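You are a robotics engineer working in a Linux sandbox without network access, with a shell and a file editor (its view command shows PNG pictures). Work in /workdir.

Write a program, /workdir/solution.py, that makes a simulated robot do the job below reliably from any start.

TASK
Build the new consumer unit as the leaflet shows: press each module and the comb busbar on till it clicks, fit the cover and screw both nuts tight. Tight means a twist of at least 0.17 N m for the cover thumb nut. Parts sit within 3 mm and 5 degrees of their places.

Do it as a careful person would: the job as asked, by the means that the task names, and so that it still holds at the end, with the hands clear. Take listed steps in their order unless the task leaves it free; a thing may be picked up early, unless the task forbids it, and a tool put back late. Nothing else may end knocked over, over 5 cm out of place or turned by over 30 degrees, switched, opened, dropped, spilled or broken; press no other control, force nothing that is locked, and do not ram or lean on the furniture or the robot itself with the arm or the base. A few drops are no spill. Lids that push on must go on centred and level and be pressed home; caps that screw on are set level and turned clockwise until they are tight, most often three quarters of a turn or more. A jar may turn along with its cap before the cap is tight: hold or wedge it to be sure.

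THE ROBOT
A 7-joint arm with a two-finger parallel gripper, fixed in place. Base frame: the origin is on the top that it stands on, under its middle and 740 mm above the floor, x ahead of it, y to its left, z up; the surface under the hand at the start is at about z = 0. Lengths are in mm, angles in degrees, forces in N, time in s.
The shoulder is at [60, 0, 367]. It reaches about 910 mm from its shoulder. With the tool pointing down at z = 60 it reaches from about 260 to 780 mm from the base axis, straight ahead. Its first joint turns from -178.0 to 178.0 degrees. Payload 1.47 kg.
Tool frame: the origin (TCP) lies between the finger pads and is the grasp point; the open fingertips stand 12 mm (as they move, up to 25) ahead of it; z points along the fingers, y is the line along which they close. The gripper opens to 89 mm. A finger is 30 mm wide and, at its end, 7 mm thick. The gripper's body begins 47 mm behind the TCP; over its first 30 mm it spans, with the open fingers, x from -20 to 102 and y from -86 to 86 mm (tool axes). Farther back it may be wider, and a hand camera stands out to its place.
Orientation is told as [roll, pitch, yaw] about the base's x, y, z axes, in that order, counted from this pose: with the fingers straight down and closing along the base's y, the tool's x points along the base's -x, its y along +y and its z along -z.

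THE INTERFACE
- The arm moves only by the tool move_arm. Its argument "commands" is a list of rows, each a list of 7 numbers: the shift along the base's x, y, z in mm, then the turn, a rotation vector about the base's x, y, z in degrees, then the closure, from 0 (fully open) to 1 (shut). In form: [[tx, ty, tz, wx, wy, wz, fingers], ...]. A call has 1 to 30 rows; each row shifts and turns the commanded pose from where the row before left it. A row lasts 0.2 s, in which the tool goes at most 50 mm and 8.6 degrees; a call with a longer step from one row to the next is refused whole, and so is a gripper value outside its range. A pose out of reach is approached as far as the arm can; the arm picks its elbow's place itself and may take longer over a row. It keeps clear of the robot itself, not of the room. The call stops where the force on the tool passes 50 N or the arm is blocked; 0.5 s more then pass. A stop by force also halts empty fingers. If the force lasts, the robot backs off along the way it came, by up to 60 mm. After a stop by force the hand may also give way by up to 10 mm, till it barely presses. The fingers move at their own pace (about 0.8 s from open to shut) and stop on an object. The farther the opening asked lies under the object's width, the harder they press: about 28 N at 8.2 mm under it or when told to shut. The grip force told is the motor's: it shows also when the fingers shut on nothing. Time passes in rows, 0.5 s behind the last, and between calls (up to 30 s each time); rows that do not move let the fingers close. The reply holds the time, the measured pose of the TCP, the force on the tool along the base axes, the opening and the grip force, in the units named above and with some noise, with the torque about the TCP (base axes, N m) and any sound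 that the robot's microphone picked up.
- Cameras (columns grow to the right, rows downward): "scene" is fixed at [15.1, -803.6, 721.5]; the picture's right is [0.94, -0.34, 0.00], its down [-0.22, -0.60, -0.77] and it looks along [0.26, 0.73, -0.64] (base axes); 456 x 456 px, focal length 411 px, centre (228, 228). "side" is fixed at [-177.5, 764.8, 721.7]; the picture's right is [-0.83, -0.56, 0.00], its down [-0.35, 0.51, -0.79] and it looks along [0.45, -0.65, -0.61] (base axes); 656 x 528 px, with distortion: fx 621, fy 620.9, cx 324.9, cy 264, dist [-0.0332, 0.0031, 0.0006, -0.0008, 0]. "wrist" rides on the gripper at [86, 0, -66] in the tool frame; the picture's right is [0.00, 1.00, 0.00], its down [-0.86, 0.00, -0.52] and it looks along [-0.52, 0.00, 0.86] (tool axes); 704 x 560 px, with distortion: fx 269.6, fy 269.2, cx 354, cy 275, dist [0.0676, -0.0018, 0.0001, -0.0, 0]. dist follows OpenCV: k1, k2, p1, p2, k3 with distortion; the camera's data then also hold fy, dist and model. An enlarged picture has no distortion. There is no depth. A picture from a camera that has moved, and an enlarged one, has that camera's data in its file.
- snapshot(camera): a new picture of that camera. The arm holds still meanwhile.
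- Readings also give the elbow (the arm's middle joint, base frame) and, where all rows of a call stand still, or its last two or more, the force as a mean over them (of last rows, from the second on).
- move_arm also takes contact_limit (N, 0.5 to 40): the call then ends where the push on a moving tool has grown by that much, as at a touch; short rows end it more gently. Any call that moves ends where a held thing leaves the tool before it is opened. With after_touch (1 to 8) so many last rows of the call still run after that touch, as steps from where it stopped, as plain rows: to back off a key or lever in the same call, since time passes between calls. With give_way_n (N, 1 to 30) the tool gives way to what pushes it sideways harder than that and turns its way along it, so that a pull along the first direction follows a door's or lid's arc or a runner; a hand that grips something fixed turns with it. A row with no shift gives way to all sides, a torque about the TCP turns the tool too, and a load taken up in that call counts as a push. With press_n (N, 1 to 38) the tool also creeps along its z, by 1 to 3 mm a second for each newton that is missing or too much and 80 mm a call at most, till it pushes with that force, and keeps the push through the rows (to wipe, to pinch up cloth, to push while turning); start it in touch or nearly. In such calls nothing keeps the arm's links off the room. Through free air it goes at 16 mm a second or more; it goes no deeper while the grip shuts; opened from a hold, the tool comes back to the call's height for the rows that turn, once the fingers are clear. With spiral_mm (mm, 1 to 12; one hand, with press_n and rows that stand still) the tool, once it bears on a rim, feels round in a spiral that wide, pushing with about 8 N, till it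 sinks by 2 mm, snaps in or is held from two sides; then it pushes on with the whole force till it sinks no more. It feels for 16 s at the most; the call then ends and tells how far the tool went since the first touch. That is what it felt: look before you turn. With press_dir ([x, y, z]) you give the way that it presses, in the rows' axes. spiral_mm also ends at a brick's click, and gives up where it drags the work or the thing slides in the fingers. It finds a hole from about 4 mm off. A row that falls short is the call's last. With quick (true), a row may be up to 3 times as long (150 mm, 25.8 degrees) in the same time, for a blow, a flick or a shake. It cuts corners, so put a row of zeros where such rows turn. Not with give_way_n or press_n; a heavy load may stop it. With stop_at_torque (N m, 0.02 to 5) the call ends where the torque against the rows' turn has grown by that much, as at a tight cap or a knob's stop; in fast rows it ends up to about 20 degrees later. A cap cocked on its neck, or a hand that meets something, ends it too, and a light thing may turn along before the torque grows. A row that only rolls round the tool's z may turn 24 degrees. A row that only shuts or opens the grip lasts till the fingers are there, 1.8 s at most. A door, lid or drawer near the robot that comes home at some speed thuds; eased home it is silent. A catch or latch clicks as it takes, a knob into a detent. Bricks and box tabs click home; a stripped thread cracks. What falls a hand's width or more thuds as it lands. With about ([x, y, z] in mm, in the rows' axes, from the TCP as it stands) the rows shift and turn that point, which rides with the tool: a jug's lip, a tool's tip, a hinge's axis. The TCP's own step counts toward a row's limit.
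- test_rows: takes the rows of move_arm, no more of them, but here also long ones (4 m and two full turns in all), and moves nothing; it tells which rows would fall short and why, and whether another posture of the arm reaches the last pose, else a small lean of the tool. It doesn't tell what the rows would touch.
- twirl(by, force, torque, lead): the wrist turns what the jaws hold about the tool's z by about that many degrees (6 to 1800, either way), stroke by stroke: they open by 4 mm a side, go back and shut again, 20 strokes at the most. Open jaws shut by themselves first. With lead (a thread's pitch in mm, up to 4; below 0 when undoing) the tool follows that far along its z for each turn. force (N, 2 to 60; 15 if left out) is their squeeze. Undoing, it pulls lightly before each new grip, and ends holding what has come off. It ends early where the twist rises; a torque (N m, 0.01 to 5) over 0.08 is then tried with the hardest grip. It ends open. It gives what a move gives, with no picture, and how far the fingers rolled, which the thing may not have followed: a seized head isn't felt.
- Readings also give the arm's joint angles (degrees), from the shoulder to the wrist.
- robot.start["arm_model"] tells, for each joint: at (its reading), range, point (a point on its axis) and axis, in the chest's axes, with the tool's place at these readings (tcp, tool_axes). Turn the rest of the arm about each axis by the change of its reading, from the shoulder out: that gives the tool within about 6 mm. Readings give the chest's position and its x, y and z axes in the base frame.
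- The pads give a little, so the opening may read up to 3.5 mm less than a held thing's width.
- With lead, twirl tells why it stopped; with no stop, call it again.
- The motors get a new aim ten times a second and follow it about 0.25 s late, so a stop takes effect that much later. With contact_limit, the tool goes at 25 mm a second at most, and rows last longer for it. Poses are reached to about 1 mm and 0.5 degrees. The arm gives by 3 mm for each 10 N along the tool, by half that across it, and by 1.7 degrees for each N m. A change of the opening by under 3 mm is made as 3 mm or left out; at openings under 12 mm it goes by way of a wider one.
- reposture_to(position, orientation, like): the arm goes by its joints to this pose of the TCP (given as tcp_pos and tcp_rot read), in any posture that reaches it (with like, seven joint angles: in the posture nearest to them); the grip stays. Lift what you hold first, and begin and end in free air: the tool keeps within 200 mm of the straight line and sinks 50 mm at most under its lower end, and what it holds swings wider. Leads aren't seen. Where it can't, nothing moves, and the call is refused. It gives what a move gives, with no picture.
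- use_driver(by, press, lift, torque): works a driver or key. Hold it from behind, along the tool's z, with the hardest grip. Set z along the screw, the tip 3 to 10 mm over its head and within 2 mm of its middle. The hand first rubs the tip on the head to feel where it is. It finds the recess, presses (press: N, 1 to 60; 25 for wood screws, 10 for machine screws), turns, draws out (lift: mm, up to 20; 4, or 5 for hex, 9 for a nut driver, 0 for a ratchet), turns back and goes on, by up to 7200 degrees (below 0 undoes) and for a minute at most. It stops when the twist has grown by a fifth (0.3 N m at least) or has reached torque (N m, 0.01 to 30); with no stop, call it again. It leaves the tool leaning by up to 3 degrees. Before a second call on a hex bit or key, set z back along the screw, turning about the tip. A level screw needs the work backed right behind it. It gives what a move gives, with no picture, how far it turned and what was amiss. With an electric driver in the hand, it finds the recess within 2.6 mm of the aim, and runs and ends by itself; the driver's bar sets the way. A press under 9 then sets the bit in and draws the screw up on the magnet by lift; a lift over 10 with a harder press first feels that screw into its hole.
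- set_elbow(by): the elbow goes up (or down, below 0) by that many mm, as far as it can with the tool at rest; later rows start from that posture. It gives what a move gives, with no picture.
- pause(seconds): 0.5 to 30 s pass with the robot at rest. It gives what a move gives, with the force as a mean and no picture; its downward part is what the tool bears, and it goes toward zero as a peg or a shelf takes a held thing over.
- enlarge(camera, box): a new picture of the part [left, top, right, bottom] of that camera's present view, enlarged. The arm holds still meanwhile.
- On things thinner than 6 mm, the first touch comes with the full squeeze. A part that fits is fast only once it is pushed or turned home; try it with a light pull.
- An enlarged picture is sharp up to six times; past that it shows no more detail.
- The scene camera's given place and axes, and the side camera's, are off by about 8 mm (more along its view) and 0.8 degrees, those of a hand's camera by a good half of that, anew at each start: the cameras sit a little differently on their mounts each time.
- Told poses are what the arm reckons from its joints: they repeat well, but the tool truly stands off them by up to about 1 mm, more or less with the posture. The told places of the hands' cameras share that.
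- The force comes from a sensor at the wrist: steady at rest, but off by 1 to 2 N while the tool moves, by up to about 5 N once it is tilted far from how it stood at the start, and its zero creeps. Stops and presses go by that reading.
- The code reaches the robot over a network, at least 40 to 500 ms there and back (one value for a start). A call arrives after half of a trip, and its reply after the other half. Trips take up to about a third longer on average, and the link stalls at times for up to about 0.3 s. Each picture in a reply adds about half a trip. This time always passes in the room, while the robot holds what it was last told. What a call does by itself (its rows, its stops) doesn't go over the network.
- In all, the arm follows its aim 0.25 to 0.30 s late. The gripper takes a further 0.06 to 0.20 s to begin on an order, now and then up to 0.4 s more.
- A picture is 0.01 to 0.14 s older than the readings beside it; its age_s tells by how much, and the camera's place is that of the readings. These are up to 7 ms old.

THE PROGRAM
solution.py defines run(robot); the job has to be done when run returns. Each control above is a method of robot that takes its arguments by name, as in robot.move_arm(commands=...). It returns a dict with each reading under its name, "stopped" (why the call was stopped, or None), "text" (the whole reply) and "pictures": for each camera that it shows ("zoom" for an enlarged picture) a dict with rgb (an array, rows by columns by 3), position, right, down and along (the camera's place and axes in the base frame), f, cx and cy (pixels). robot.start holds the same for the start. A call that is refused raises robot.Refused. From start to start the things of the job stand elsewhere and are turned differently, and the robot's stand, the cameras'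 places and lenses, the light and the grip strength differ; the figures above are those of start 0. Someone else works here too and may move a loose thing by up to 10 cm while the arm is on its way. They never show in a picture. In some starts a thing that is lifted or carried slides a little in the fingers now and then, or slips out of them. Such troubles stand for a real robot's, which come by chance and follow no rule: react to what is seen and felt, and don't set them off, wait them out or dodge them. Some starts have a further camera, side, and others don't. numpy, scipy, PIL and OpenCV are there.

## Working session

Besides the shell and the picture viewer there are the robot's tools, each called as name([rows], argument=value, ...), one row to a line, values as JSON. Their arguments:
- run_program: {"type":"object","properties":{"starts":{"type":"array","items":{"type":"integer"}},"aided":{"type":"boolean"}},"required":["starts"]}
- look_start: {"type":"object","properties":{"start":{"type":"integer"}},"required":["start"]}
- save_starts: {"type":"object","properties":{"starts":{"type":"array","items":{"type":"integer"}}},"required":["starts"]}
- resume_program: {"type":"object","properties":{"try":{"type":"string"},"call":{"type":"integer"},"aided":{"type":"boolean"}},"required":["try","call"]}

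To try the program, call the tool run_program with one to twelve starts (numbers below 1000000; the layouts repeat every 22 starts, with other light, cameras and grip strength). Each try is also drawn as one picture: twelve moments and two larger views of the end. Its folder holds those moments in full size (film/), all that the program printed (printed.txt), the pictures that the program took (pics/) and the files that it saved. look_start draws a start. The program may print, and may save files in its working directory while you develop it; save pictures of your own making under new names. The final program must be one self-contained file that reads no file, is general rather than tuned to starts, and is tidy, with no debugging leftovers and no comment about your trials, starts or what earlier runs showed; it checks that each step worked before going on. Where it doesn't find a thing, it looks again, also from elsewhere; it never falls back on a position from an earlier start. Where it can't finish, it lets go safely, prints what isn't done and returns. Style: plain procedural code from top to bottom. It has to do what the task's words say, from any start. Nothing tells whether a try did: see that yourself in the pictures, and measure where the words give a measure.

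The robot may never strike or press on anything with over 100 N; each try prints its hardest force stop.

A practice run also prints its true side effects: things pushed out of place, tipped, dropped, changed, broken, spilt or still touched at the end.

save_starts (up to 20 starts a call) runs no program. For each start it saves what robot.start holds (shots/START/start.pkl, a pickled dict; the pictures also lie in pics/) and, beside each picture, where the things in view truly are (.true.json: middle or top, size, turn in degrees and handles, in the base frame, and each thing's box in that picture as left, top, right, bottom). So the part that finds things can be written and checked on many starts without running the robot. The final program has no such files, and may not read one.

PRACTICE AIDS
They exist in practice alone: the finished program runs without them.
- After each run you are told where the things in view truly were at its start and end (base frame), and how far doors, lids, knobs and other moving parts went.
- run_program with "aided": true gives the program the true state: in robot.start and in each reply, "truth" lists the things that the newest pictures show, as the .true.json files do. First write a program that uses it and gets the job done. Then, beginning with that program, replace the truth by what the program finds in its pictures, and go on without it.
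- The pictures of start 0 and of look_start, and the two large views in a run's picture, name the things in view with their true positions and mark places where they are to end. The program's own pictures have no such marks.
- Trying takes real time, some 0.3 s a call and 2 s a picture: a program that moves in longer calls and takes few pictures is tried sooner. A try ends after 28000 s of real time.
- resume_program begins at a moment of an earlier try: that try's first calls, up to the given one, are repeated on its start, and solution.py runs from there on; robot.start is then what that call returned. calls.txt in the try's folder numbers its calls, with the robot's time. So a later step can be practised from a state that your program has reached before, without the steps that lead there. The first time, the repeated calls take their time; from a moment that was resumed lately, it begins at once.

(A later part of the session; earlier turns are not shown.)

```bash
cd /workdir; cat crop.py; python3 crop.py 016 blank 2,3,4,5 0 150; cat src/c_vision.py src/d_detect.py
```

```text
import sys; sys.path.insert(0,'/workdir')
from dev3 import *
# crop.py RUN name v1,v2,.. [wire] [margin]
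d=os.path.basename(glob.glob(f'runs/{sys.argv[1]}*')[0]); V,t=loadrun(d); ims=[]
name=[n for n in things if n.startswith(sys.argv[2])][0]
for i in eval('['+sys.argv[3]+']'):
    v=V[i]; state['mount']=v['mount']; P=v['poses'][name]; th=dict(things[name],pose=P)
    mg=float(sys.argv[5]) if len(sys.argv)>5 else 15
    uv=project(v['K'],camera_of(v),apply(th['pose'],corners(th['shape']))); c=(uv.min(0)+uv.max(0))/2; r=np.ptp(uv,axis=0).max()/2+mg
    M=np.array([[250/r,0,250-c[0]*250/r],[0,250/r,200-c[1]*250/r]])
    im=cv2.warpAffine(np.clip(v['image']*1.3,0,255).astype(np.uint8)[...,::-1],M,(500,400),flags=cv2.INTER_CUBIC)
    if len(sys.argv)>4 and sys.argv[4]=='1':
        e=visible_edges(v,camera_of(v),th['shape'],P,v['hand'],1.5)
        for p in project(v['K'],camera_of(v),apply(P,e[0])): cv2.circle(im,tuple(int(x) for x in M@[*p,1]),1,(255,0,255),-1)
    cv2.putText(im,str(i),(4,18),0,0.6,(0,255,255),2); ims.append(im)
mont(ims,'v/a.png',min(4,len(ims)),500 if len(ims)<4 else 420)

# ---------------------------------------------------------------- pictures and edge fitting

def cast(shape, origin, rays):
    """Where rays first meet a shape: distance (inf for a miss) and row."""
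    rays = np.where(np.abs(rays) < 1e-9, 1e-9, rays)[:, None]
    a, b = (shape[:, :3] - origin) / rays, (shape[:, 3:6] - origin) / rays
    near, far = np.minimum(a, b), np.maximum(a, b)
    for i in np.flatnonzero(shape[:, 7]):
        centre, radius = (shape[i, :2] + shape[i, 3:5]) / 2 - origin[:2], (shape[i, 3] - shape[i, 0]) / 2
        flat = rays[:, 0, :2]
        square = (flat ** 2).sum(1)
        middle = flat @ centre / square
        spread = middle ** 2 - (centre @ centre - radius ** 2) / square
        root = np.sqrt(np.abs(spread)) * np.sign(spread)
        near[:, i, :2], far[:, i, :2] = (middle - root)[:, None], (middle + root)[:, None]
    near, far = near.max(2), far.min(2)
    near[(near >= far) | (near < 0)] = np.inf
    return near.min(1), near.argmin(1)


def trace(things, origin, rays):
    """Distance, paint and index of the first thing on each ray; wood and -1 where there is none."""
    depth, paint, owner = np.full(len(rays), np.inf), np.zeros(len(rays), int), np.full(len(rays), -1)
    for k, thing in enumerate(things):
        shape, T = thing['shape'], thing['pose']
        low, high = shape[:, :3].min(0), shape[:, 3:6].max(0)
        centre = apply(T, (low + high) / 2) - origin
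        close = np.flatnonzero(centre @ centre - (rays @ centre) ** 2 < ((high - low) ** 2).sum() / 4)
        if len(close):
            d, row = cast(shape, apply(inv(T), origin), rays[close] @ T[:3, :3])
            hit = d < depth[close]
            depth[close[hit]], paint[close[hit]], owner[close[hit]] = d[hit], shape[row[hit], 6], k
    return depth, paint, owner


def project(K, camera, points):
    local = (points - camera[:3, 3]) @ camera[:3, :3]
    return local[..., :2] / np.maximum(local[..., 2:], 1e-3) * K[[0, 1], [0, 1]] + K[:2, 2]


def outline(shape, eye, step):
    """Points along a shape's edges with their directions and rows; eye sets the cylinders' flanks."""
    points, tangents, rows = [], [], []

    def line(a, b, row):
        length = np.linalg.norm(b - a)
        if length > 1.5:
            n = int(np.clip(length / step, 2, 30))
            points.append(a + (b - a) * ((np.arange(n) + 0.8) / (n + 0.6))[:, None])
            tangents.append(np.tile((b - a) / length, (n, 1)))
            rows.append(np.full(n, row))

    for row, entry in enumerate(shape):
        ends = entry[:6].reshape(2, 3)
        faces = [(0, 1) if size > 0.5 else (1,) for size in ends[1] - ends[0]]
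        if entry[7]:
            centre, radius = ends.mean(0)[:2], (ends[1, 0] - ends[0, 0]) / 2
            angles = np.linspace(0, 2 * np.pi, max(10, int(6 * radius / step)), endpoint=False)
            c, s = np.cos(angles), np.sin(angles)
            for z in ends[faces[2], 2]:
                points.append(np.c_[centre[0] + radius * c, centre[1] + radius * s, 0 * c + z])
                tangents.append(np.c_[-s, c, 0 * c])
                rows.append(np.full(len(c), row))
            away = eye[:2] - centre
            if np.linalg.norm(away) > radius:
                for sign in (-1, 1):
                    angle = np.arctan2(away[1], away[0]) + sign * np.arccos(radius / np.linalg.norm(away))
                    flank = centre + radius * np.array([np.cos(angle), np.sin(angle)])
                    line(np.r_[flank, ends[0, 2]], np.r_[flank, ends[1, 2]], row)
            continue
        for axis in range(3):
            for corner in itertools.product(*[(0,) if k == axis else faces[k] for k in range(3)]):
                a = ends[corner, [0, 1, 2]]
                b = a.copy()
                b[axis] = ends[1, axis]
                line(a, b, row)
    return np.vstack(points), np.vstack(tangents), np.concatenate(rows)


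def visible_edges(view, camera, shape, T, others, step):
    """The model's edge points that show in a view, with the change of colour expected across each."""
    eye = camera[:3, 3]
    local, tangent, rows = outline(shape, apply(inv(T), eye), step)
    points, tangent = apply(T, local), tangent @ T[:3, :3].T
    uv = project(view['K'], camera, points)
    height, width = view['image'].shape[:2]
    across = np.cross(unit(points - eye), tangent)
    keep = ((uv > 4).all(1) & (uv < (width - 5, height - 5)).all(1) & (np.linalg.norm(across, axis=1) > 0.25))
    local, points, tangent, rows, across = local[keep], points[keep], tangent[keep], rows[keep], unit(across[keep])
    distance = np.linalg.norm(points - eye, axis=1)
    aside = np.maximum(0.3, 0.8 * distance / view['K'][0, 0])[:, None] * across
    things = [{'shape': shape, 'pose': T}] + others
    (d0, p0, o0), (d1, p1, o1) = (trace(things, eye, unit(points + s * aside - eye)) for s in (-1, 1))
    slack = 1 + 6 * np.linalg.norm(aside, axis=1)
    keep = (p0 != p1) & (np.abs(np.minimum(d0, d1) - distance) < slack) & (np.where(d0 < d1, o0, o1) == 0)
    change = RGB[p1] - RGB[p0]
    change = unit(change - 0.75 * change.mean(1, keepdims=True))
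    return local[keep], tangent[keep] @ T[:3, :3], change[keep], rows[keep]


def match_edges(view, camera, T, edges, reach):
    """Search across each edge point for the expected change of colour, up to reach mm either way.

    Gives each point's pixel normal, the offset found along it in pixels, and that find's strength.
    """
    K, (local, tangent, change) = view['K'], edges[:3]
    points = apply(T, local)
    uv = project(K, camera, points)
    along = unit(project(K, camera, points + 0.1 * tangent @ T[:3, :3].T) - uv)
    normal = np.c_[-along[:, 1], along[:, 0]]
    pixel = np.linalg.norm(points - camera[:3, 3], axis=1) / K[0, 0]
    stride = np.maximum(0.5, reach / pixel / 10)
    offsets = stride[:, None] * np.arange(-12, 13)
    profile = 0
    for slide in (-1.5, 0, 1.5):
        at = ((uv + slide * along)[:, None] + offsets[..., None] * normal[:, None]).astype(np.float32)
        colours = cv2.remap(view['image'], at[..., 0], at[..., 1], cv2.INTER_LINEAR, borderMode=cv2.BORDER_REPLICATE)
        profile = profile + (colours * change[:, None]).sum(2) / 3
    slope = profile[:, 3:-1] - profile[:, 1:-3] + 0.5 * (profile[:, 4:] - profile[:, :-4])
    best = 1 + np.argmax((slope * np.exp(-0.5 * (np.arange(-10, 11) / 8) ** 2))[:, 1:-1], 1)
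    every = np.arange(len(best))
    for _ in range(2):
        best = np.clip(best + np.argmax([slope[every, best + k] for k in (-1, 0, 1)], 0) - 1, 1, 19)
    a, b, c = (slope[every, best + k] for k in (-1, 0, 1))
    fraction = np.clip(0.5 * (a - c) / np.minimum(a - 2 * b + c, -1e-6), -1, 1)
    return normal, (best - 10 + fraction) * stride, np.where((b >= a) & (b >= c), b, 0), pixel


def camera_of(view):
    return view['told'] @ state['mount']


def fit(thing, views, others, slack, reaches, axes=np.eye(3), mount_slack=(1e-4, 1e-4)):
    """Move a thing onto its edges in the views. Gives its pose, the share of edges found, and the camera's mount.

    slack: how far it may shift along and turn about the given axes. mount_slack frees the camera's mount as well.
    """
    shape, start, centre = thing['shape'], thing['pose'], middle(thing)
    step = max(2.0, size_of(thing) / 50)
    prior = np.diag(np.r_[slack, np.repeat(mount_slack, 3), np.full(3 * len(views), 0.3)] ** -2.0)
    x, edges = np.zeros(len(prior)), {}
    for n, reach in enumerate(list(reaches) + [reaches[-1]]):
        T = pose(rot(*axes @ x[3:6]), centre + axes @ x[:3]) @ shift(*-centre) @ start
        mount = state['mount'] @ pose(rot(*x[9:12]), x[6:9])
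        H, g, found = prior.copy(), -prior @ x, [np.zeros(1)]
        for i, view in enumerate(views):
            camera = shift(*x[12 + 3 * i:15 + 3 * i]) @ view['told'] @ mount
            if n % 3 == 0:
                edges[i] = visible_edges(view, camera, shape, T, others + view['hand'], step)
            if not len(edges[i][0]):
                continue
            normal, offset, strength, pixel = match_edges(view, camera, T, edges[i], reach)
            points = apply(T, edges[i][0])
            local = apply(inv(camera), points)
            seen = np.c_[normal, -(normal * local[:, :2]).sum(1) / local[:, 2]] / unit(local)[:, 2:]
            across = seen @ camera[:3, :3].T
            J = np.zeros((len(points), len(x)))
            J[:, :3], J[:, 3:6] = across @ axes, np.radians(np.cross(points - centre, across)) @ axes
            J[:, 6:9], J[:, 9:12], J[:, 12 + 3 * i:15 + 3 * i] = -seen, -np.radians(np.cross(local, seen)), -across
            error, noise = offset * pixel, 0.4 + 0.5 * pixel
            weight = np.clip((strength - 3) / 20, 0, 1) / (1 + (error / (0.3 * (reach + pixel))) ** 2) / noise ** 2
            H += J.T @ (J * weight[:, None])
            g += J.T @ (weight * error)
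            found.append((strength > 5) & (np.abs(error) < noise))
        x += np.linalg.solve(H, g)
    return T, np.concatenate(found).mean(), mount


# ---------------------------------------------------------------- finding things

def tone(rgb):
    """Red against blue, green against both, and lightness, as logarithms."""
    return np.log(rgb + 8) @ np.array([[1, -0.5, 1 / 3], [0, 1, 1 / 3], [-1, -0.5, 1 / 3]], np.float32)


def likeness(view, paint):
    """How well each pixel of a view suits a paint, from 0 to 1. Shade may darken a paint more than light brightens it."""
    if paint not in view['likeness']:
        wanted, wooden = tone(RGB[paint]), paint <= PAINT['groove']
        vivid = 0 if wooden else np.hypot(*wanted[:2])
        spread = (0.11, 0.04, 0.5 if paint == PAINT['wood'] else 0.25) if wooden else (0.075 + 0.25 * vivid, 0.035 + 0.14 * vivid, 0.33)
        off = (tone(view['image'] * np.float32(200 / state['white'])) - np.float32(wanted)) / np.float32(spread)
        off[..., 2] = np.maximum(off[..., 2], off[..., 2] * (0.2 if paint == PAINT['black'] else 0.65))
        value = (1 + (off ** 2).sum(2) / 6) ** -3
        view['likeness'][paint] = value if wooden else value * (1 - likeness(view, PAINT['wood']))
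    return view['likeness'][paint]


def free_pixels(view, things):
    """1 where a view shows none of the things, else 0."""
    mask, camera = np.ones(view['image'].shape[:2], np.float32), camera_of(view)
    for thing in things + view['hand']:
        for row in thing['shape']:
            points = apply(thing['pose'], corners(row[None]))
            depth = (points - camera[:3, 3]) @ camera[:3, 2]
            if depth.max() > 10:
                uv = project(view['K'], camera, points + np.maximum(10 - depth, 0)[:, None] * camera[:3, 2])
                cv2.fillConvexPoly(mask, cv2.convexHull(uv.round().astype(np.int32)), 0)
    return mask


def top_view(thing, rest):
    """A resting thing as seen from above: patches (paint, area, sample points) and a ring of points around it."""
    points = apply(rest, corners(thing['shape']))
    step = max(1.5, np.ptp(points, axis=0).max() / 70)
    x, y = np.meshgrid(*[np.arange(points[:, k].min() - 7 * step, points[:, k].max() + 7 * step, step) for k in (0, 1)])
    eye = np.array([0, 0, 1e5])
    rays = unit(np.c_[x.ravel(), y.ravel(), 0 * x.ravel()] - eye)
    depth, paint, owner = trace([{'shape': thing['shape'], 'pose': rest}], eye, rays)
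    random, patches = np.random.default_rng(0), []
    for p in np.unique(paint[owner == 0]):
        cells = np.flatnonzero(cv2.erode(((owner == 0) & (paint == p)).reshape(x.shape).astype(np.uint8), np.ones((2, 2))))
        if len(cells) > 3 and (p == thing['paint'] or p not in (PAINT['grey'], PAINT['brass'], PAINT['copper'])):
            some = random.permutation(cells)[:int(1.2 * len(cells) ** 0.5)]
            patches.append((p, len(cells) * step ** 2, eye + depth[some, None] * rays[some]))
    away = cv2.distanceTransform((owner != 0).reshape(x.shape).astype(np.uint8), cv2.DIST_L2, 3)
    ring = random.permutation(np.flatnonzero((away > 2.5) & (away < 5)))[:36]
    return patches, np.c_[x.ravel()[ring], y.ravel()[ring], np.full(len(ring), max(points[:, 2].min(), 0))]


def bench_margin(points):
    """How far inside the bench's outline points lie."""
    return -(points[..., :2] @ state['bench'][:, :2].T + state['bench'][:, 2]).max(-1)


def find_bench(chart):
    """The outline of the widest stretch of wood on a map, as the equations of its sides."""
    wood = cv2.morphologyEx((layer(chart, PAINT['wood'], 0)[0] > 0.4).astype(np.uint8), cv2.MORPH_OPEN, np.ones((3, 3)))
    _, labels, sizes, _ = cv2.connectedComponentsWithStats(cv2.morphologyEx(wood, cv2.MORPH_CLOSE, np.ones((7, 7))))
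    return ConvexHull(chart['grid'][labels == 1 + sizes[1:, cv2.CC_STAT_AREA].argmax()]).equations


def make_map(views, known, centre, radius, cell):
    """A square of the bench, with each view's pixels that the known things leave free."""
    ticks = np.arange(-radius, radius, cell)
    grid = np.stack(np.meshgrid(centre[0] + ticks, centre[1] + ticks), 2).astype(np.float32)
    return {'views': views, 'free': [free_pixels(view, known) for view in views], 'grid': grid, 'cell': cell,
            'bench': bench_margin(grid) > 15, 'layers': {}}


def layer(chart, paint, z):
    """The mean and the least likeness to a paint, over the views, of the map's points at height z."""
    key = (paint, 4 * round(z / 4))
    if key not in chart['layers']:
        grid, cell = chart['grid'], chart['cell']
        total, count, least = 0.15, 0.5, np.ones(grid.shape[:2], np.float32)
        for view, free in zip(chart['views'], chart['free']):
            camera = inv(camera_of(view))
            warp = view['K'] @ np.c_[cell * camera[:3, :2], apply(camera, [*grid[0, 0], key[1]])]
            value, shown = (cv2.warpPerspective(image, warp, grid.shape[:2], flags=cv2.INTER_LINEAR | cv2.WARP_INVERSE_MAP)
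                            for image in (likeness(view, paint), free))
            total, count, least = total + value * shown, count + shown, np.minimum(least, value + 1 - shown)
        chart['layers'][key] = total / count, np.where(count > 1, least, 0.4)
    return chart['layers'][key]


def guesses(thing, rest, chart):
    """The likeliest poses of a thing in one resting pose, with their scores."""
    patches, ring = top_view(thing, rest)
    cell, size, radius = chart['cell'], len(chart['grid']), np.linalg.norm(ring[:, :2], axis=1).max()
    paint, area, body = max(patches, key=lambda patch: patch[1])
    rough = cv2.blur(layer(chart, paint, np.median(body[:, 2]))[0], (int(1.6 * radius / cell) | 1,) * 2)
    likely = (rough > 0.4 * area / (1.6 * radius) ** 2) & chart['bench']
    stride = 2 if likely.sum() > 5000 and radius > 40 else 1
    v, u = np.nonzero(likely[::stride, ::stride])
    if not len(u):
        return []
    at, yaws = (v * size + u) * stride, np.arange(0, 360, 7.5)
    cos, sin = np.cos(np.radians(yaws))[:, None], np.sin(np.radians(yaws))[:, None]

    def mean(points, paint, kind):
        offsets = [np.round((x * sin + y * cos) / cell) * size + np.round((x * cos - y * sin) / cell) for x, y, _ in points]
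        return sum(layer(chart, paint, z)[kind].take(at + offset.astype(int), mode='clip')
                   for offset, z in zip(offsets, points[:, 2])) / len(points)

    scores = area ** 0.35 * np.log(1.03 - mean(ring, paint, 1))
    for p, extent, points in patches:
        common = 0.08 if np.hypot(*tone(RGB[p])[:2]) > 0.4 else 0.3
        scores += extent ** 0.35 * np.log((0.03 + mean(points, p, 0)) / common)
    places, found = chart['grid'].reshape(-1, 2)[at], []
    for _ in range(4):
        k, i = np.unravel_index(scores.argmax(), scores.shape)
        found.append((scores[k, i], shift(*places[i]) @ turn(z=yaws[k]) @ rest))
        alike = np.cos(np.radians(yaws - yaws[k])) > (-2 if thing['shape'][:, 7].all() else 0.5)
        scores[np.ix_(alike, np.linalg.norm(places - places[i], axis=1) < 0.6 * radius)] = -np.inf
    return found


def agreement(thing, views, others):
    """How well the views' colours suit a thing at its pose, from 0 to 1; small paints count for much, a hidden thing for little."""
    sums, counts, shown = np.zeros(len(RGB)), np.zeros(len(RGB)), 0.0
    for view in views:
        camera, K = camera_of(view), view['K']
        uv = project(K, camera, apply(thing['pose'], corners(thing['shape'])))
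        u, v = (a.ravel().round().astype(int) for a in np.meshgrid(*np.linspace(uv.min(0), uv.max(0), 45).T))
        rays = unit(np.c_[u, v, np.ones(len(u))] @ inv(K).T) @ camera[:3, :3].T
        depth, paint, _ = trace([thing], camera[:3, 3], rays)
        seen = np.isfinite(depth) & (u >= 0) & (v >= 0) & (u < view['image'].shape[1]) & (v < view['image'].shape[0])
        seen[seen] = depth[seen] < trace(others + view['hand'], camera[:3, 3], rays[seen])[0]
        shown = max(shown, seen.sum() / max(np.isfinite(depth).sum(), 1))
        for p in np.unique(paint[seen]):
            cells = seen & (paint == p)
            sums[p] += likeness(view, p)[v[cells], u[cells]].sum()
            counts[p] += cells.sum()
    counts[PAINT['copper']] = 0
    weights = counts ** 0.35 * (counts > 0.004 * counts.sum())
    return min(1, 2 * shown) * np.exp(weights @ np.log(0.03 + sums / np.maximum(counts, 1)) / max(weights.sum(), 1))


def best_views(thing, views, count=3):
    """The views that show a thing largest and most of it."""
    def worth(view):
        camera, size = camera_of(view), np.array(view['image'].shape[1::-1])
        uv = project(view['K'], camera, apply(thing['pose'], corners(thing['shape'])))
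        return ((uv > 0) & (uv < size * (1, 0.9))).all(1).mean() * view['K'][0, 0] / np.linalg.norm(camera[:3, 3] - middle(thing))
    return sorted(views, key=worth, reverse=True)[:count]


def judge(thing, T, views, others, reach):
    """Fit a thing that rests about at T. Gives how sure it is, from 0 to 1, and the pose."""
    trial = dict(thing, pose=T)
    views = best_views(trial, views)
    trial['pose'], edges, _ = fit(trial, views, others, (reach, reach, state['height_slack'], 0.3, 0.3, 6), reach * np.array([1, 0.8, 0.6, 0.4, 0.3]))
    return np.sqrt(edges * agreement(trial, views, others)), trial['pose']


def plausible(thing, T, others):
    """Nothing stands inside another thing, and the leaflet faces the robot."""
    if thing['name'] == 'leaflet' and T[:2, 2] @ T[:2, 3] > 0:
        return False
    return clearance(thing['solid'], T, others)[0] > -max(8, size_of(thing) / 10)


def search(thing, chart, others, rests):
    """A thing's likeliest pose on a map, and how sure that is; the best find is tried again turned and shifted a little."""
    size = size_of(thing)
    reach, poses = max(2 * chart['cell'], size / 14), [] if thing['pose'] is None else [thing['pose']]
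    for rest in rests:
        poses += [T for score, T in guesses(thing, rest, chart) if score > -3]
    poses, best = [T for T in poses if plausible(thing, T, others)], (0.0, None)
    for _ in range(3):
        sure, T = max([best] + [judge(thing, T, chart['views'], others, reach) for T in poses], key=lambda found: found[0])
        if sure < best[0] + 0.03:
            break
        best, centre = (sure, T), pose(rot(z=heading(T)), middle(dict(thing, pose=T)))
        nudges = [np.eye(4), turn(z=12), turn(z=-12)] + [shift(*(s * size / 9 * np.eye(3)[k])) for s in (-1, 1) for k in (0, 1)]
        poses = [centre @ nudge @ inv(centre) @ T for nudge in nudges]
    return sure, T
```

```bash
cd /workdir; cat src/e_plan.py src/f_motion.py
```

```text
# ---------------------------------------------------------------- the arm and its paths

JOINT_POINTS = np.array([[60, 0, 367], [60, 0, 367], [60, 0, 660], [112.5, 0, 660],
                         [35, 0, 1002.5], [35, 0, 1002.5], [-41, 0, 1099.5]])
JOINT_LIMITS = np.array([[-171, -112, -171, 1, -173, -91, -169], [171, 114, 171, 179.5, 173, 174, 169]])
TOOL_AT_ZERO = pose(rot(z=180), (-41, 0, 1249.3))
CAMERA_ON_TOOL = pose(rot(z=90) @ rot(x=-31.13), (86.41, 0, -66.13))
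DOWN = turn(y=180)
TRAVEL_HEIGHT = 120


def arm(joints):
    """Tool poses, joint points and joint axes for rows of joint angles."""
    T, points, axes = np.tile(np.eye(4), (len(joints), 1, 1)), [], []
    for i, point in enumerate(JOINT_POINTS):
        axis = np.eye(3)[2 - i % 2]
        points.append(T[:, :3, :3] @ point + T[:, :3, 3])
        axes.append(T[:, :3, :3] @ axis)
        T[:, :3, :3] = T[:, :3, :3] @ Rotation.from_rotvec(joints[:, i, None] * axis, degrees=True).as_matrix()
        T[:, :3, 3] = points[-1] - T[:, :3, :3] @ point
    return T @ TOOL_AT_ZERO, np.stack(points, 1), np.stack(axes, 1)


def solve(tools, seeds):
    """Joint angles that reach the tool poses, from the seeds on, and what each posture costs; inf if it fails."""
    joints, ease = np.array(seeds, float), np.array([1, 1, 0.05, 1, 1, 1, 1])
    for _ in range(35):
        T, points, axes = arm(joints)
        twist = Rotation.from_matrix(tools[:, :3, :3] @ T[:, :3, :3].transpose(0, 2, 1)).as_rotvec()
        error = np.c_[tools[:, :3, 3] - T[:, :3, 3], 200 * twist]
        J = np.concatenate([np.cross(axes, T[:, None, :3, 3] - points), 200 * axes], 2) * ease[:, None]
        step = np.degrees(J @ np.linalg.solve(J.transpose(0, 2, 1) @ J + 50 * np.eye(6), error[..., None]))[..., 0] * ease
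        joints += step * np.minimum(1, 25 / np.abs(step).max(1, keepdims=True).clip(1e-9))
        joints[:, :6], joints[:, 6] = joints[:, :6].clip(*JOINT_LIMITS[:, :6]), (joints[:, 6] + 180) % 360 - 180
    margin = np.minimum(joints - JOINT_LIMITS[0], JOINT_LIMITS[1] - joints)
    cost = (joints[:, 4] / 110) ** 2 + np.exp(-margin / 8).sum(1) + np.exp(-np.abs(joints[:, 5]) / 10)
    return joints, np.where((np.linalg.norm(error, axis=1) < 0.5) & (margin[:, 6] >= 0), cost, np.inf)


def postures(tools):
    """The best elbow-up posture for each tool pose, and its cost."""
    wrist = tools[:, :3, 3] - 240 * tools[:, :3, 2] - JOINT_POINTS[0]
    facing = np.degrees(np.arctan2(wrist[:, 1], wrist[:, 0]))[:, None] * np.eye(7)[0]
    wrists = np.array([[0, 5, 0, 115, 0, 60, 0], [0, 5, 0, 115, 140, -60, 0], [0, 5, 0, 115, -140, -60, 0]])
    joints, cost = solve(np.tile(tools, (3, 1, 1)), (facing + wrists[:, None]).reshape(-1, 7))
    best = cost.reshape(3, -1).argmin(0) * len(tools) + np.arange(len(tools))
    return joints[best], cost[best]


def lowest(shape, poses):
    return (poses[..., 2, :3] @ corners(shape).T).min(-1) + poses[..., 2, 3]


def links_clear(joints):
    """Whether the forearm and the wrist keep off everything in these postures."""
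    points = arm(joints)[1]
    along = [points[:, a] + f * (points[:, b] - points[:, a]) for a, b, f in ((3, 4, 0), (3, 4, 0.35), (3, 4, 0.7), (5, 6, 0), (5, 6, 0.7))]
    poses = np.array([shift(*point) for point in np.vstack(along)])
    return (clearance(box(45, 45, 45)[None], poses, obstacles(things['column'])).reshape(5, -1) > 12).all(0) & (points[:, 5, 2] > 90)


def route(start, goal, gap, part=None):
    """Postures that lead from one posture to another, above the bench's things and around the tall ones."""
    bodies = [(hand_shape(gap), np.eye(4))] + ([(part['solid'], part['in_hand'])] if part else [])

    def gaps(joints):
        tools = arm(joints)[0]
        heights = np.min([lowest(shape, tools @ T) for shape, T in bodies], 0) - TRAVEL_HEIGHT + 35
        return np.min([heights] + [clearance(shape, tools @ T, obstacles(part)) for shape, T in bodies], 0)

    def clear(a, b):
        joints = np.linspace(a, b, int(np.abs((b - a) * (1, 1, 1, 1, 0.6, 0.6, 0.4)).max() / 2.5) + 2)
        grown = np.minimum(*[max(end, 0) - 3 + 0.1 * np.abs(joints - q).max(1) for end, q in zip(ends, (start, goal))])
        return (gaps(joints) > np.minimum(20, grown)).all() and links_clear(joints).all()

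    ends, random = gaps(np.array([start, goal])), np.random.default_rng(0)
    if clear(start, goal):
        return [goal]
    for spread in np.linspace(0.2, 2.5, 150):
        nudge = spread * (random.normal(size=7) * (8, 8, 0, 8, 8, 12, 20) + (0, -12, 0, 0, 0, 0, 0))
        for shares in ([0.5], [0.1, 0.9]):
            path = [start] + [(start + share * (goal - start) + nudge).clip(*JOINT_LIMITS) for share in shares] + [goal]
            if all(clear(a, b) for a, b in zip(path, path[1:])):
                return path[1:]
    return None


# ---------------------------------------------------------------- grips and carries

def make_grips(part, zones, sideways):
    """The ways to grip a part. A zone is the box between the pads, the axis along which they close, and its turn.

    Each grip has the tool's pose in the part's frame, the width gripped, and a cost that falls with the area held.
    """
    tools, widths, costs = [], [], []
    for zone, axis, frame in zones:
        ends, across = zone[:6].reshape(2, 3), np.eye(3)[axis]
        width = np.ptp(ends[:, axis])
        patch = np.array(list(itertools.product(*[[0] if k == axis else np.linspace(-0.46, 0.46, 12) for k in range(3)])))
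        patch = apply(frame, ends.mean(0) + patch * np.ptp(ends, axis=0))
        first = np.array([0, 0, -1.0] if axis < 2 else [1.0, 0, 0])
        base = frame @ pose(np.c_[np.cross(across, first), across, first], ends.mean(0))
        for flip, lean, depth, aside in itertools.product((0, 180), range(0, 360, 15), (-4, -1.5, 1, 3, 5, 7.5, 12, 17), sideways):
            T = base @ turn(z=flip) @ turn(y=lean) @ shift(aside, 0, depth - fingertip(width))
            on_pad = apply(inv(T), patch) - (0, 0, fingertip(width))
            held = (np.abs(on_pad[:, 0]) < 14) & (on_pad[:, 2] < -0.5) & (on_pad[:, 2] > -35)
            area = held.mean() * np.prod(np.ptp(ends, axis=0)) / width
            if area > 45:
                lever = np.linalg.norm(patch[held].mean(0) - bounds(part['shape']).mean(0))
                tools.append(T)
                widths.append(width)
                costs.append(150 / area + abs(on_pad[held, 0].mean()) / 25 + lever / 60)
    grips = {'tool': np.array(tools), 'width': np.array(widths), 'cost': np.array(costs)}
    free = np.zeros(len(tools), bool)
    for width in set(widths):
        some = grips['width'] == width
        free[some] = clearance(hand_shape(width + 4), grips['tool'][some], [dict(part, pose=np.eye(4))], 3.0) > 1.6
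    return chosen_grips(grips, free)


def chosen_grips(grips, chosen):
    return {key: values[chosen] for key, values in grips.items()}


def prepare(part, seats, stages, zones, sideways, lean):
    """Give a part its seats in the unit's frame, the stops on the way down to them, and its grips.

    A part is seated with a grip on its first zone, in which the tool leans by the given angle at most.
    """
    part.update(seats=seats, stages=stages, grips=make_grips(part, zones, sideways), lean=lean, width=None,
                seating_width=np.ptp(zones[0][0][:6].reshape(2, 3)[:, zones[0][1]]))


def prepare_parts():
    for name, (x, ways, colour) in MODULES.items():
        half = 9 * ways - 0.2
        zones = [(box(half, 22.5, (47, 65.8)), 1, turn()), (box(half, 22.5, (25, 65.8)), 0, turn())]
        zones += [(box(half, (24 * s, 43 * s), (0, 45.9)), 2, turn()) for s in (-1, 1)]
        seats = [shift(x, 0, 29.1) @ turn(z=yaw) for yaw in ((0,) if colour else (0, 180))]
        prepare(things[name], seats, [(2, 14), (0, 8)] if colour else [(2, 30), (-0.6, 8)], zones, (-8.5, 0, 8.5), 8)
    zones = [(box(7.8, (-15.6, 3.9), (13, 22.3)), 0, turn()), (box(7.8, (-24.4, 1.1), (7, 11)), 1, turn(x=-28.7)),
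             (box(7.8, (-15.6, 5.75), (8.3, 12.7)), 1, turn())]
    prepare(things['busbar'], [shift(18, -34.9, 66.7)], [(0, 30), (0, 12)], zones, (-5, 0, 5), 20)
    prepare(things['cover'], [shift(z=25.8)], [(0, 45), (0, 18)], [(box(20, (38.1, 53.8), (67, 81.2)), 1, turn())], (0,), 50)
    for name, x in NUTS.items():
        zones = [(box(8, 12.5, (11, 20.2)), 1, turn(z=yaw)) for yaw in range(0, 180, 30)]
        prepare(things[name], [shift(x, 0, 92.4) @ turn(z=yaw) for yaw in range(0, 360, 30)], [(0, 30), (0, 14)], zones, (0,), 8)


def grip_costs(tools, widths, others):
    """What the tool poses cost for their lean and their tightness; inf where the hand doesn't fit."""
    costs = np.where(tools[:, 2, 2] < -0.2, (np.degrees(np.arccos(np.clip(-tools[:, 2, 2], -1, 1))) / 50) ** 2, np.inf)
    for width, slack in itertools.product(set(widths), (0, 8)):
        hand, some = hand_shape(width + slack), np.flatnonzero((widths == width) & np.isfinite(costs))
        height = lowest(hand, tools[some])
        costs[some] += np.where(height > 1.2, 0.5 / height.clip(1), np.inf)
        some = some[height > 1.2]
        room = clearance(hand, tools[some], others, 12.0)
        costs[some] += np.where(room > 1.2, 1.5 / room.clip(1), np.inf)
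    return costs


def way_out(T, joints, grip, width, part):
    """A straight or bent path from the tool pose T up to free air, clear with the part and with an open hand."""
    resting = dict(part, pose=T @ inv(grip))
    others = obstacles(part)
    outward = unit(np.r_[T[:2, 3] - JOINT_POINTS[0, :2], 0])
    inward = 0.7 * outward * np.sign(450 - np.linalg.norm(T[:2, 3] - JOINT_POINTS[0, :2]))
    rise = TRAVEL_HEIGHT - min(lowest(hand_shape(width), T), lowest(part['solid'], resting['pose']))
    up = np.array([0, 0, 1.0])
    for first, direction in ((20, up), (20, -T[:3, 2]), (20, up + inward), (5, -T[:3, 2])):
        if direction[2] < 0.4:
            continue
        corner, hover = first * up, first * up + direction / direction[2] * max(rise - first, 25)
        steps = np.vstack([np.linspace(0, corner, 3), np.linspace(corner, hover, 14)[1:]])
        tools = np.array([shift(*step) @ T for step in steps])
        load = clearance(part['solid'], tools @ inv(grip), others, 3.0)
        gaps = [gap for gap in (width + 20, width + 13, width + 8) if gap < 88
                and clearance(hand_shape(gap), tools, others, 9.0).min() > (1.2 if gap < width + 9 else 4)
                and clearance(hand_shape(gap), tools, [resting], 3.0).min() > 1 and lowest(hand_shape(gap), T) > 1]
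        if gaps and load.min() > min(1, load[0]) - 1.5:
            path, cost = solve(tools, np.tile(joints, (len(tools), 1)))
            if np.isfinite(cost).all() and np.abs(np.diff(path, axis=0)).max() < 12 and links_clear(path).all():
                return {'corner': shift(*corner), 'hover': shift(*hover), 'joints': path[-1], 'gap': gaps[0]}
    return None


def plan_carry(part, grips, targets):
    """Choose one of the grips and one of the target poses for a part, with the ways to take it and to set it down."""
    others, held = obstacles(part), state['held'] is part
    if not held and len(grips['tool']):
        grips = dict(grips, cost=grips['cost'] + grip_costs(part['pose'] @ grips['tool'], grips['width'], others))
        grips = chosen_grips(grips, np.isfinite(grips['cost']))
    if not len(grips['tool']) or not targets:
        return None
    starts, effort = (state['joints'][None], 0) if held else postures(part['pose'] @ grips['tool'])
    tools = (np.array([T for T, _ in targets])[:, None] @ grips['tool']).reshape(-1, 4, 4)
    target_of, grip_of = np.divmod(np.arange(len(tools)), len(grips['tool']))
    rough = (np.array([cost for _, cost in targets])[:, None] + grips['cost'] + effort).ravel()
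    rank = rough + np.where(tools[:, 2, 2] < -0.2, 2 + 2 * tools[:, 2, 2], np.inf)
    order, picks = np.argsort(rank)[:min(6000, np.isfinite(rank).sum())], {}
    for first in range(0, len(order), 300):
        batch = order[first:first + 300]
        total = rough[batch] + grip_costs(tools[batch], grips['width'][grip_of[batch]], others)
        batch, total = batch[np.isfinite(total)], total[np.isfinite(total)]
        if not len(batch):
            continue
        joints, effort = postures(tools[batch])
        total += effort + np.abs(joints - starts[grip_of[batch]]).max(1) / 400
        for k in np.argsort(total)[:min(40, np.isfinite(total).sum())]:
            i = grip_of[batch[k]]
            grip, width = grips['tool'][i], grips['width'][i]
            if i not in picks:
                picks[i] = held or way_out(part['pose'] @ grip, starts[i], grip, width, part)
            place = picks[i] and way_out(tools[batch[k]], joints[k], grip, width, part)
            if place:
                return {'grip': grip, 'width': width, 'pick': picks[i], 'place': place, 'target': targets[target_of[batch[k]]][0]}
    return None


def free_spots(part):
    """Places on the bench with room around them, within easy reach, and their costs; the best few."""
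    points = np.stack(np.meshgrid(np.arange(-600, 700, 30), np.arange(-700, 700, 30), [0]), 3).reshape(-1, 3)
    reach, size = np.linalg.norm(points[:, :2] - JOINT_POINTS[0, :2], axis=1), size_of(part) / 2
    keep = (reach > 290) & (reach < 600) & (bench_margin(points) > size + 40)
    points, reach = points[keep], reach[keep]
    room = clearance(box(1, 1, (0, 150))[None], [shift(*point) for point in points], obstacles(part), 300.0) - size
    costs = np.where(room > 15, 50 / room.clip(1, 90), np.inf) + np.abs(reach - 440) / 300 + np.linalg.norm(points - middle(part), axis=1) / 600
    spots = []
    while len(spots) < 4 and np.isfinite(costs).any():
        spots.append((points[costs.argmin()], costs.min()))
        costs[np.linalg.norm(points - spots[-1][0], axis=1) < 80] = np.inf
    return spots


def plan_aside(part, grips):
    """A carry that leaves a part on a free spot of the bench, upright if it can be."""
    spots = free_spots(part)
    for rest in sorted(part['rests'], key=lambda T: -round(T[2, 2], 1)):
        if lowest(part['shape'], rest) < 1:
            plan = plan_carry(part, grips, [(shift(*point) @ turn(z=yaw) @ rest, cost) for point, cost in spots for yaw in range(0, 360, 30)])
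            if plan:
                return dict(plan, final=False)
    return None


def held_grip(part):
    return {'tool': inv(part['in_hand'])[None], 'width': np.array([part['width']]), 'cost': np.zeros(1)}


def plan_step(part):
    """The carry that takes a part to its seat; failing that, one that leaves it better placed on the bench."""
    grips = held_grip(part) if state['held'] is part else part['grips']
    seating = (grips['tool'][:, 2, 2] < -np.cos(np.radians(part['lean']))) & (grips['width'] == part['seating_width'])
    plan = plan_carry(part, chosen_grips(grips, seating), [(things['unit']['pose'] @ T, 0) for T in part['seats']])
    plan = dict(plan, final=True) if plan else plan_aside(part, grips)
    if plan is None:
        raise RuntimeError(f"no way to move the {part['name']}")
    return plan


def viewpoints(thing, distance, count):
    """Postures that show a thing well from differing sides, in the order in which to visit them."""
    centre, tools = middle(thing), []
    for yaw, slope, far in itertools.product(range(0, 360, 30), (0, 20, 40), (1, 1.3)):
        camera = turn(z=yaw) @ turn(x=180 - slope) @ shift(z=-distance * far)
        tools.append(shift(*centre) @ camera @ inv(CAMERA_ON_TOOL))
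    tools, hand = np.array(tools), hand_shape(88)
    tools = tools[(lowest(hand, tools) > TRAVEL_HEIGHT) & (clearance(hand, tools, obstacles()) > 30)]
    joints, costs = postures(tools)
    eyes, marks = (tools @ CAMERA_ON_TOOL)[:, :3, 3], apply(thing['pose'], corners(np.r_[bounds(thing['shape']).ravel()][None]))
    marks = centre + 0.7 * (marks - centre)
    hidden = [np.mean(trace(scenery(thing), eye, unit(marks - eye))[0] < np.linalg.norm(marks - eye, axis=1) - 25) for eye in eyes]
    rays = unit(eyes - centre)
    costs += 4 * np.array(hidden) + np.linalg.norm(eyes - centre, axis=1) / distance + 2 * (1 - rays[:, 2]) + np.where(links_clear(joints), 0, np.inf)
    chosen, last = [], state['joints']
    while len(chosen) < count and np.isfinite(costs).any():
        k = np.argmin(costs + np.abs(joints - last).max(1) / 300)
        chosen.append(joints[k])
        last = joints[k]
        costs += 2 * np.exp(-(np.linalg.norm(rays - rays[k], axis=1) / 0.4) ** 2) + 0.7 * np.exp(-((joints[:, 6] - last[6]) / 50) ** 2)
    return chosen


# ---------------------------------------------------------------- moving and looking

def note(reply):
    """Keep a reply's readings; a held part rides with the tool."""
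    state['tool'] = pose(Rotation.from_euler('xyz', reply['tcp_rot'], degrees=True).as_matrix(), reply['tcp_pos']) @ DOWN
    state['joints'], state['gap'] = np.array(reply['joint angles']), reply['finger_gap']
    state['heard'] += ' '.join(line for line in reply['text'].splitlines() if line.startswith('heard'))
    if state['held']:
        state['held']['pose'] = state['tool'] @ state['held']['in_hand']
    return reply


def glide(robot, T, speed=150, rest=0, **options):
    """Move the tool straight to the pose T."""
    offset, twist = T[:3, 3] - state['tool'][:3, 3], rotvec(T[:3, :3] @ state['tool'][:3, :3].T)
    count = min(30 - rest, 1 + int(max(np.linalg.norm(offset) / (0.2 * speed), np.linalg.norm(twist) / 6)))
    rows = [[*offset / count, *twist / count, state['closure']]] * count + [[0] * 6 + [state['closure']]] * rest
    return note(robot.move_arm(commands=np.array(rows).tolist(), **options))


def settle(robot, T, tolerance=0.45):
    """Close in on the pose T. The joints move in small jerks, so a small error is only half corrected at a time."""
    for _ in range(4):
        distance, angle = apart(T, state['tool'])
        if distance < tolerance and angle < tolerance:
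            break
        share, now = (1 if max(distance, angle) > 1.5 else 0.5), state['tool']
        step = pose(rot(*share * rotvec(T[:3, :3] @ now[:3, :3].T)) @ now[:3, :3], now[:3, 3] + share * (T - now)[:3, 3])
        glide(robot, step, 60, rest=1)


def set_gap(robot, gap):
    state['closure'] = float(np.clip(1 - gap / 88.7, 0, 1))
    return note(robot.move_arm(commands=[[0] * 6 + [state['closure']]] * 3))


def check_hold():
    """Raise if the part that should be in the hand has left it."""
    part = state['held']
    if part and state['gap'] < part['width'] - 5:
        state['held'] = None
        raise RuntimeError(f"the {part['name']} slipped out of the fingers")


def swing(robot, joints):
    """Go to a posture by the joints, in pieces short enough to keep to the straight way between the postures."""
    count = 1 + int(np.abs((joints - state['joints']) * (1, 1, 1, 1, 0.6, 0.6, 0.3)).max() / 70)
    for like in np.linspace(state['joints'], joints, count + 1)[1:]:
        T = arm(like[None])[0][0]
        angles = Rotation.from_matrix((T @ DOWN)[:3, :3]).as_euler('xyz', degrees=True)
        try:
            reply = note(robot.reposture_to(position=T[:3, 3].tolist(), orientation=angles.tolist(), like=like.tolist()))
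        except robot.Refused as refusal:
            raise RuntimeError(f'the arm refused a posture: {refusal}')
        check_hold()
        if apart(T, state['tool'])[0] > 15:
            raise RuntimeError(f"the arm stopped on its way: {reply['stopped']}")


def travel(robot, joints):
    path = route(state['joints'], joints, state['gap'], state['held'])
    if path is None:
        raise RuntimeError('no clear way for the arm')
    for posture in path:
        swing(robot, posture)


def look(robot, points=None):
    """An enlarged picture from the hand camera that holds the given points, or the middle of its view."""
    size, frame = np.array([704, 560]), np.array([[140, 40], [630, 432]])
    if points is not None:
        uv = project(state['lens'], state['tool'] @ CAMERA_ON_TOOL @ state['mount'], points).clip(0, size)
        half = size / 2 * np.clip(((np.ptp(uv, axis=0) + 16) / size).max(), 0.18, 1)
        frame = ((uv.min(0) + uv.max(0)) / 2).clip(half, size - half) + [-half, half]
    picture = robot.enlarge(camera='wrist', box=frame.round().astype(int).ravel().tolist())['pictures']['zoom']
    axes = Rotation.from_matrix(np.c_[picture['right'], picture['down'], picture['along']]).as_matrix()
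    told = pose(axes, picture['position'] - state['camera_offset'])
    hand = {'shape': hand_shape(state['gap'])[:-2], 'pose': told @ inv(CAMERA_ON_TOOL)}
    return {'image': cv2.GaussianBlur(picture['rgb'].astype(np.float32), (0, 0), 0.8), 'K': lens_of(picture),
            'told': told, 'hand': [hand], 'likeness': {}}


def lens_of(picture):
    return np.array([[picture['f'], 0, picture['cx'] - 0.5], [0, picture.get('fy', picture['f']), picture['cy'] - 0.5], [0, 0, 1]])


def around(thing, margin):
    """The corners of a thing's box, widened on the level by a margin."""
    points = apply(thing['pose'], corners(bounds(thing['shape']).reshape(1, 6)))
    return (points[:, None] + margin * np.array([[1, 0, 0], [-1, 0, 0], [0, 1, 0], [0, -1, 0]])).reshape(-1, 3)


def survey(robot):
    """Pictures of the whole bench from high above it."""
    glide(robot, shift(z=max(0, 410 - state['tool'][2, 3])) @ state['tool'])
    bearings = np.arange(-120, 91, 30)
    if state['tool'][1, 3] > 0:
        bearings = bearings[::-1]
    views = []
    for bearing in bearings:
        camera = shift(x=JOINT_POINTS[0, 0]) @ turn(z=bearing) @ shift(440, 0, 500) @ turn(x=180)
        swing(robot, postures((camera @ inv(CAMERA_ON_TOOL))[None])[0][0])
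        views.append(look(robot))
    return views
```

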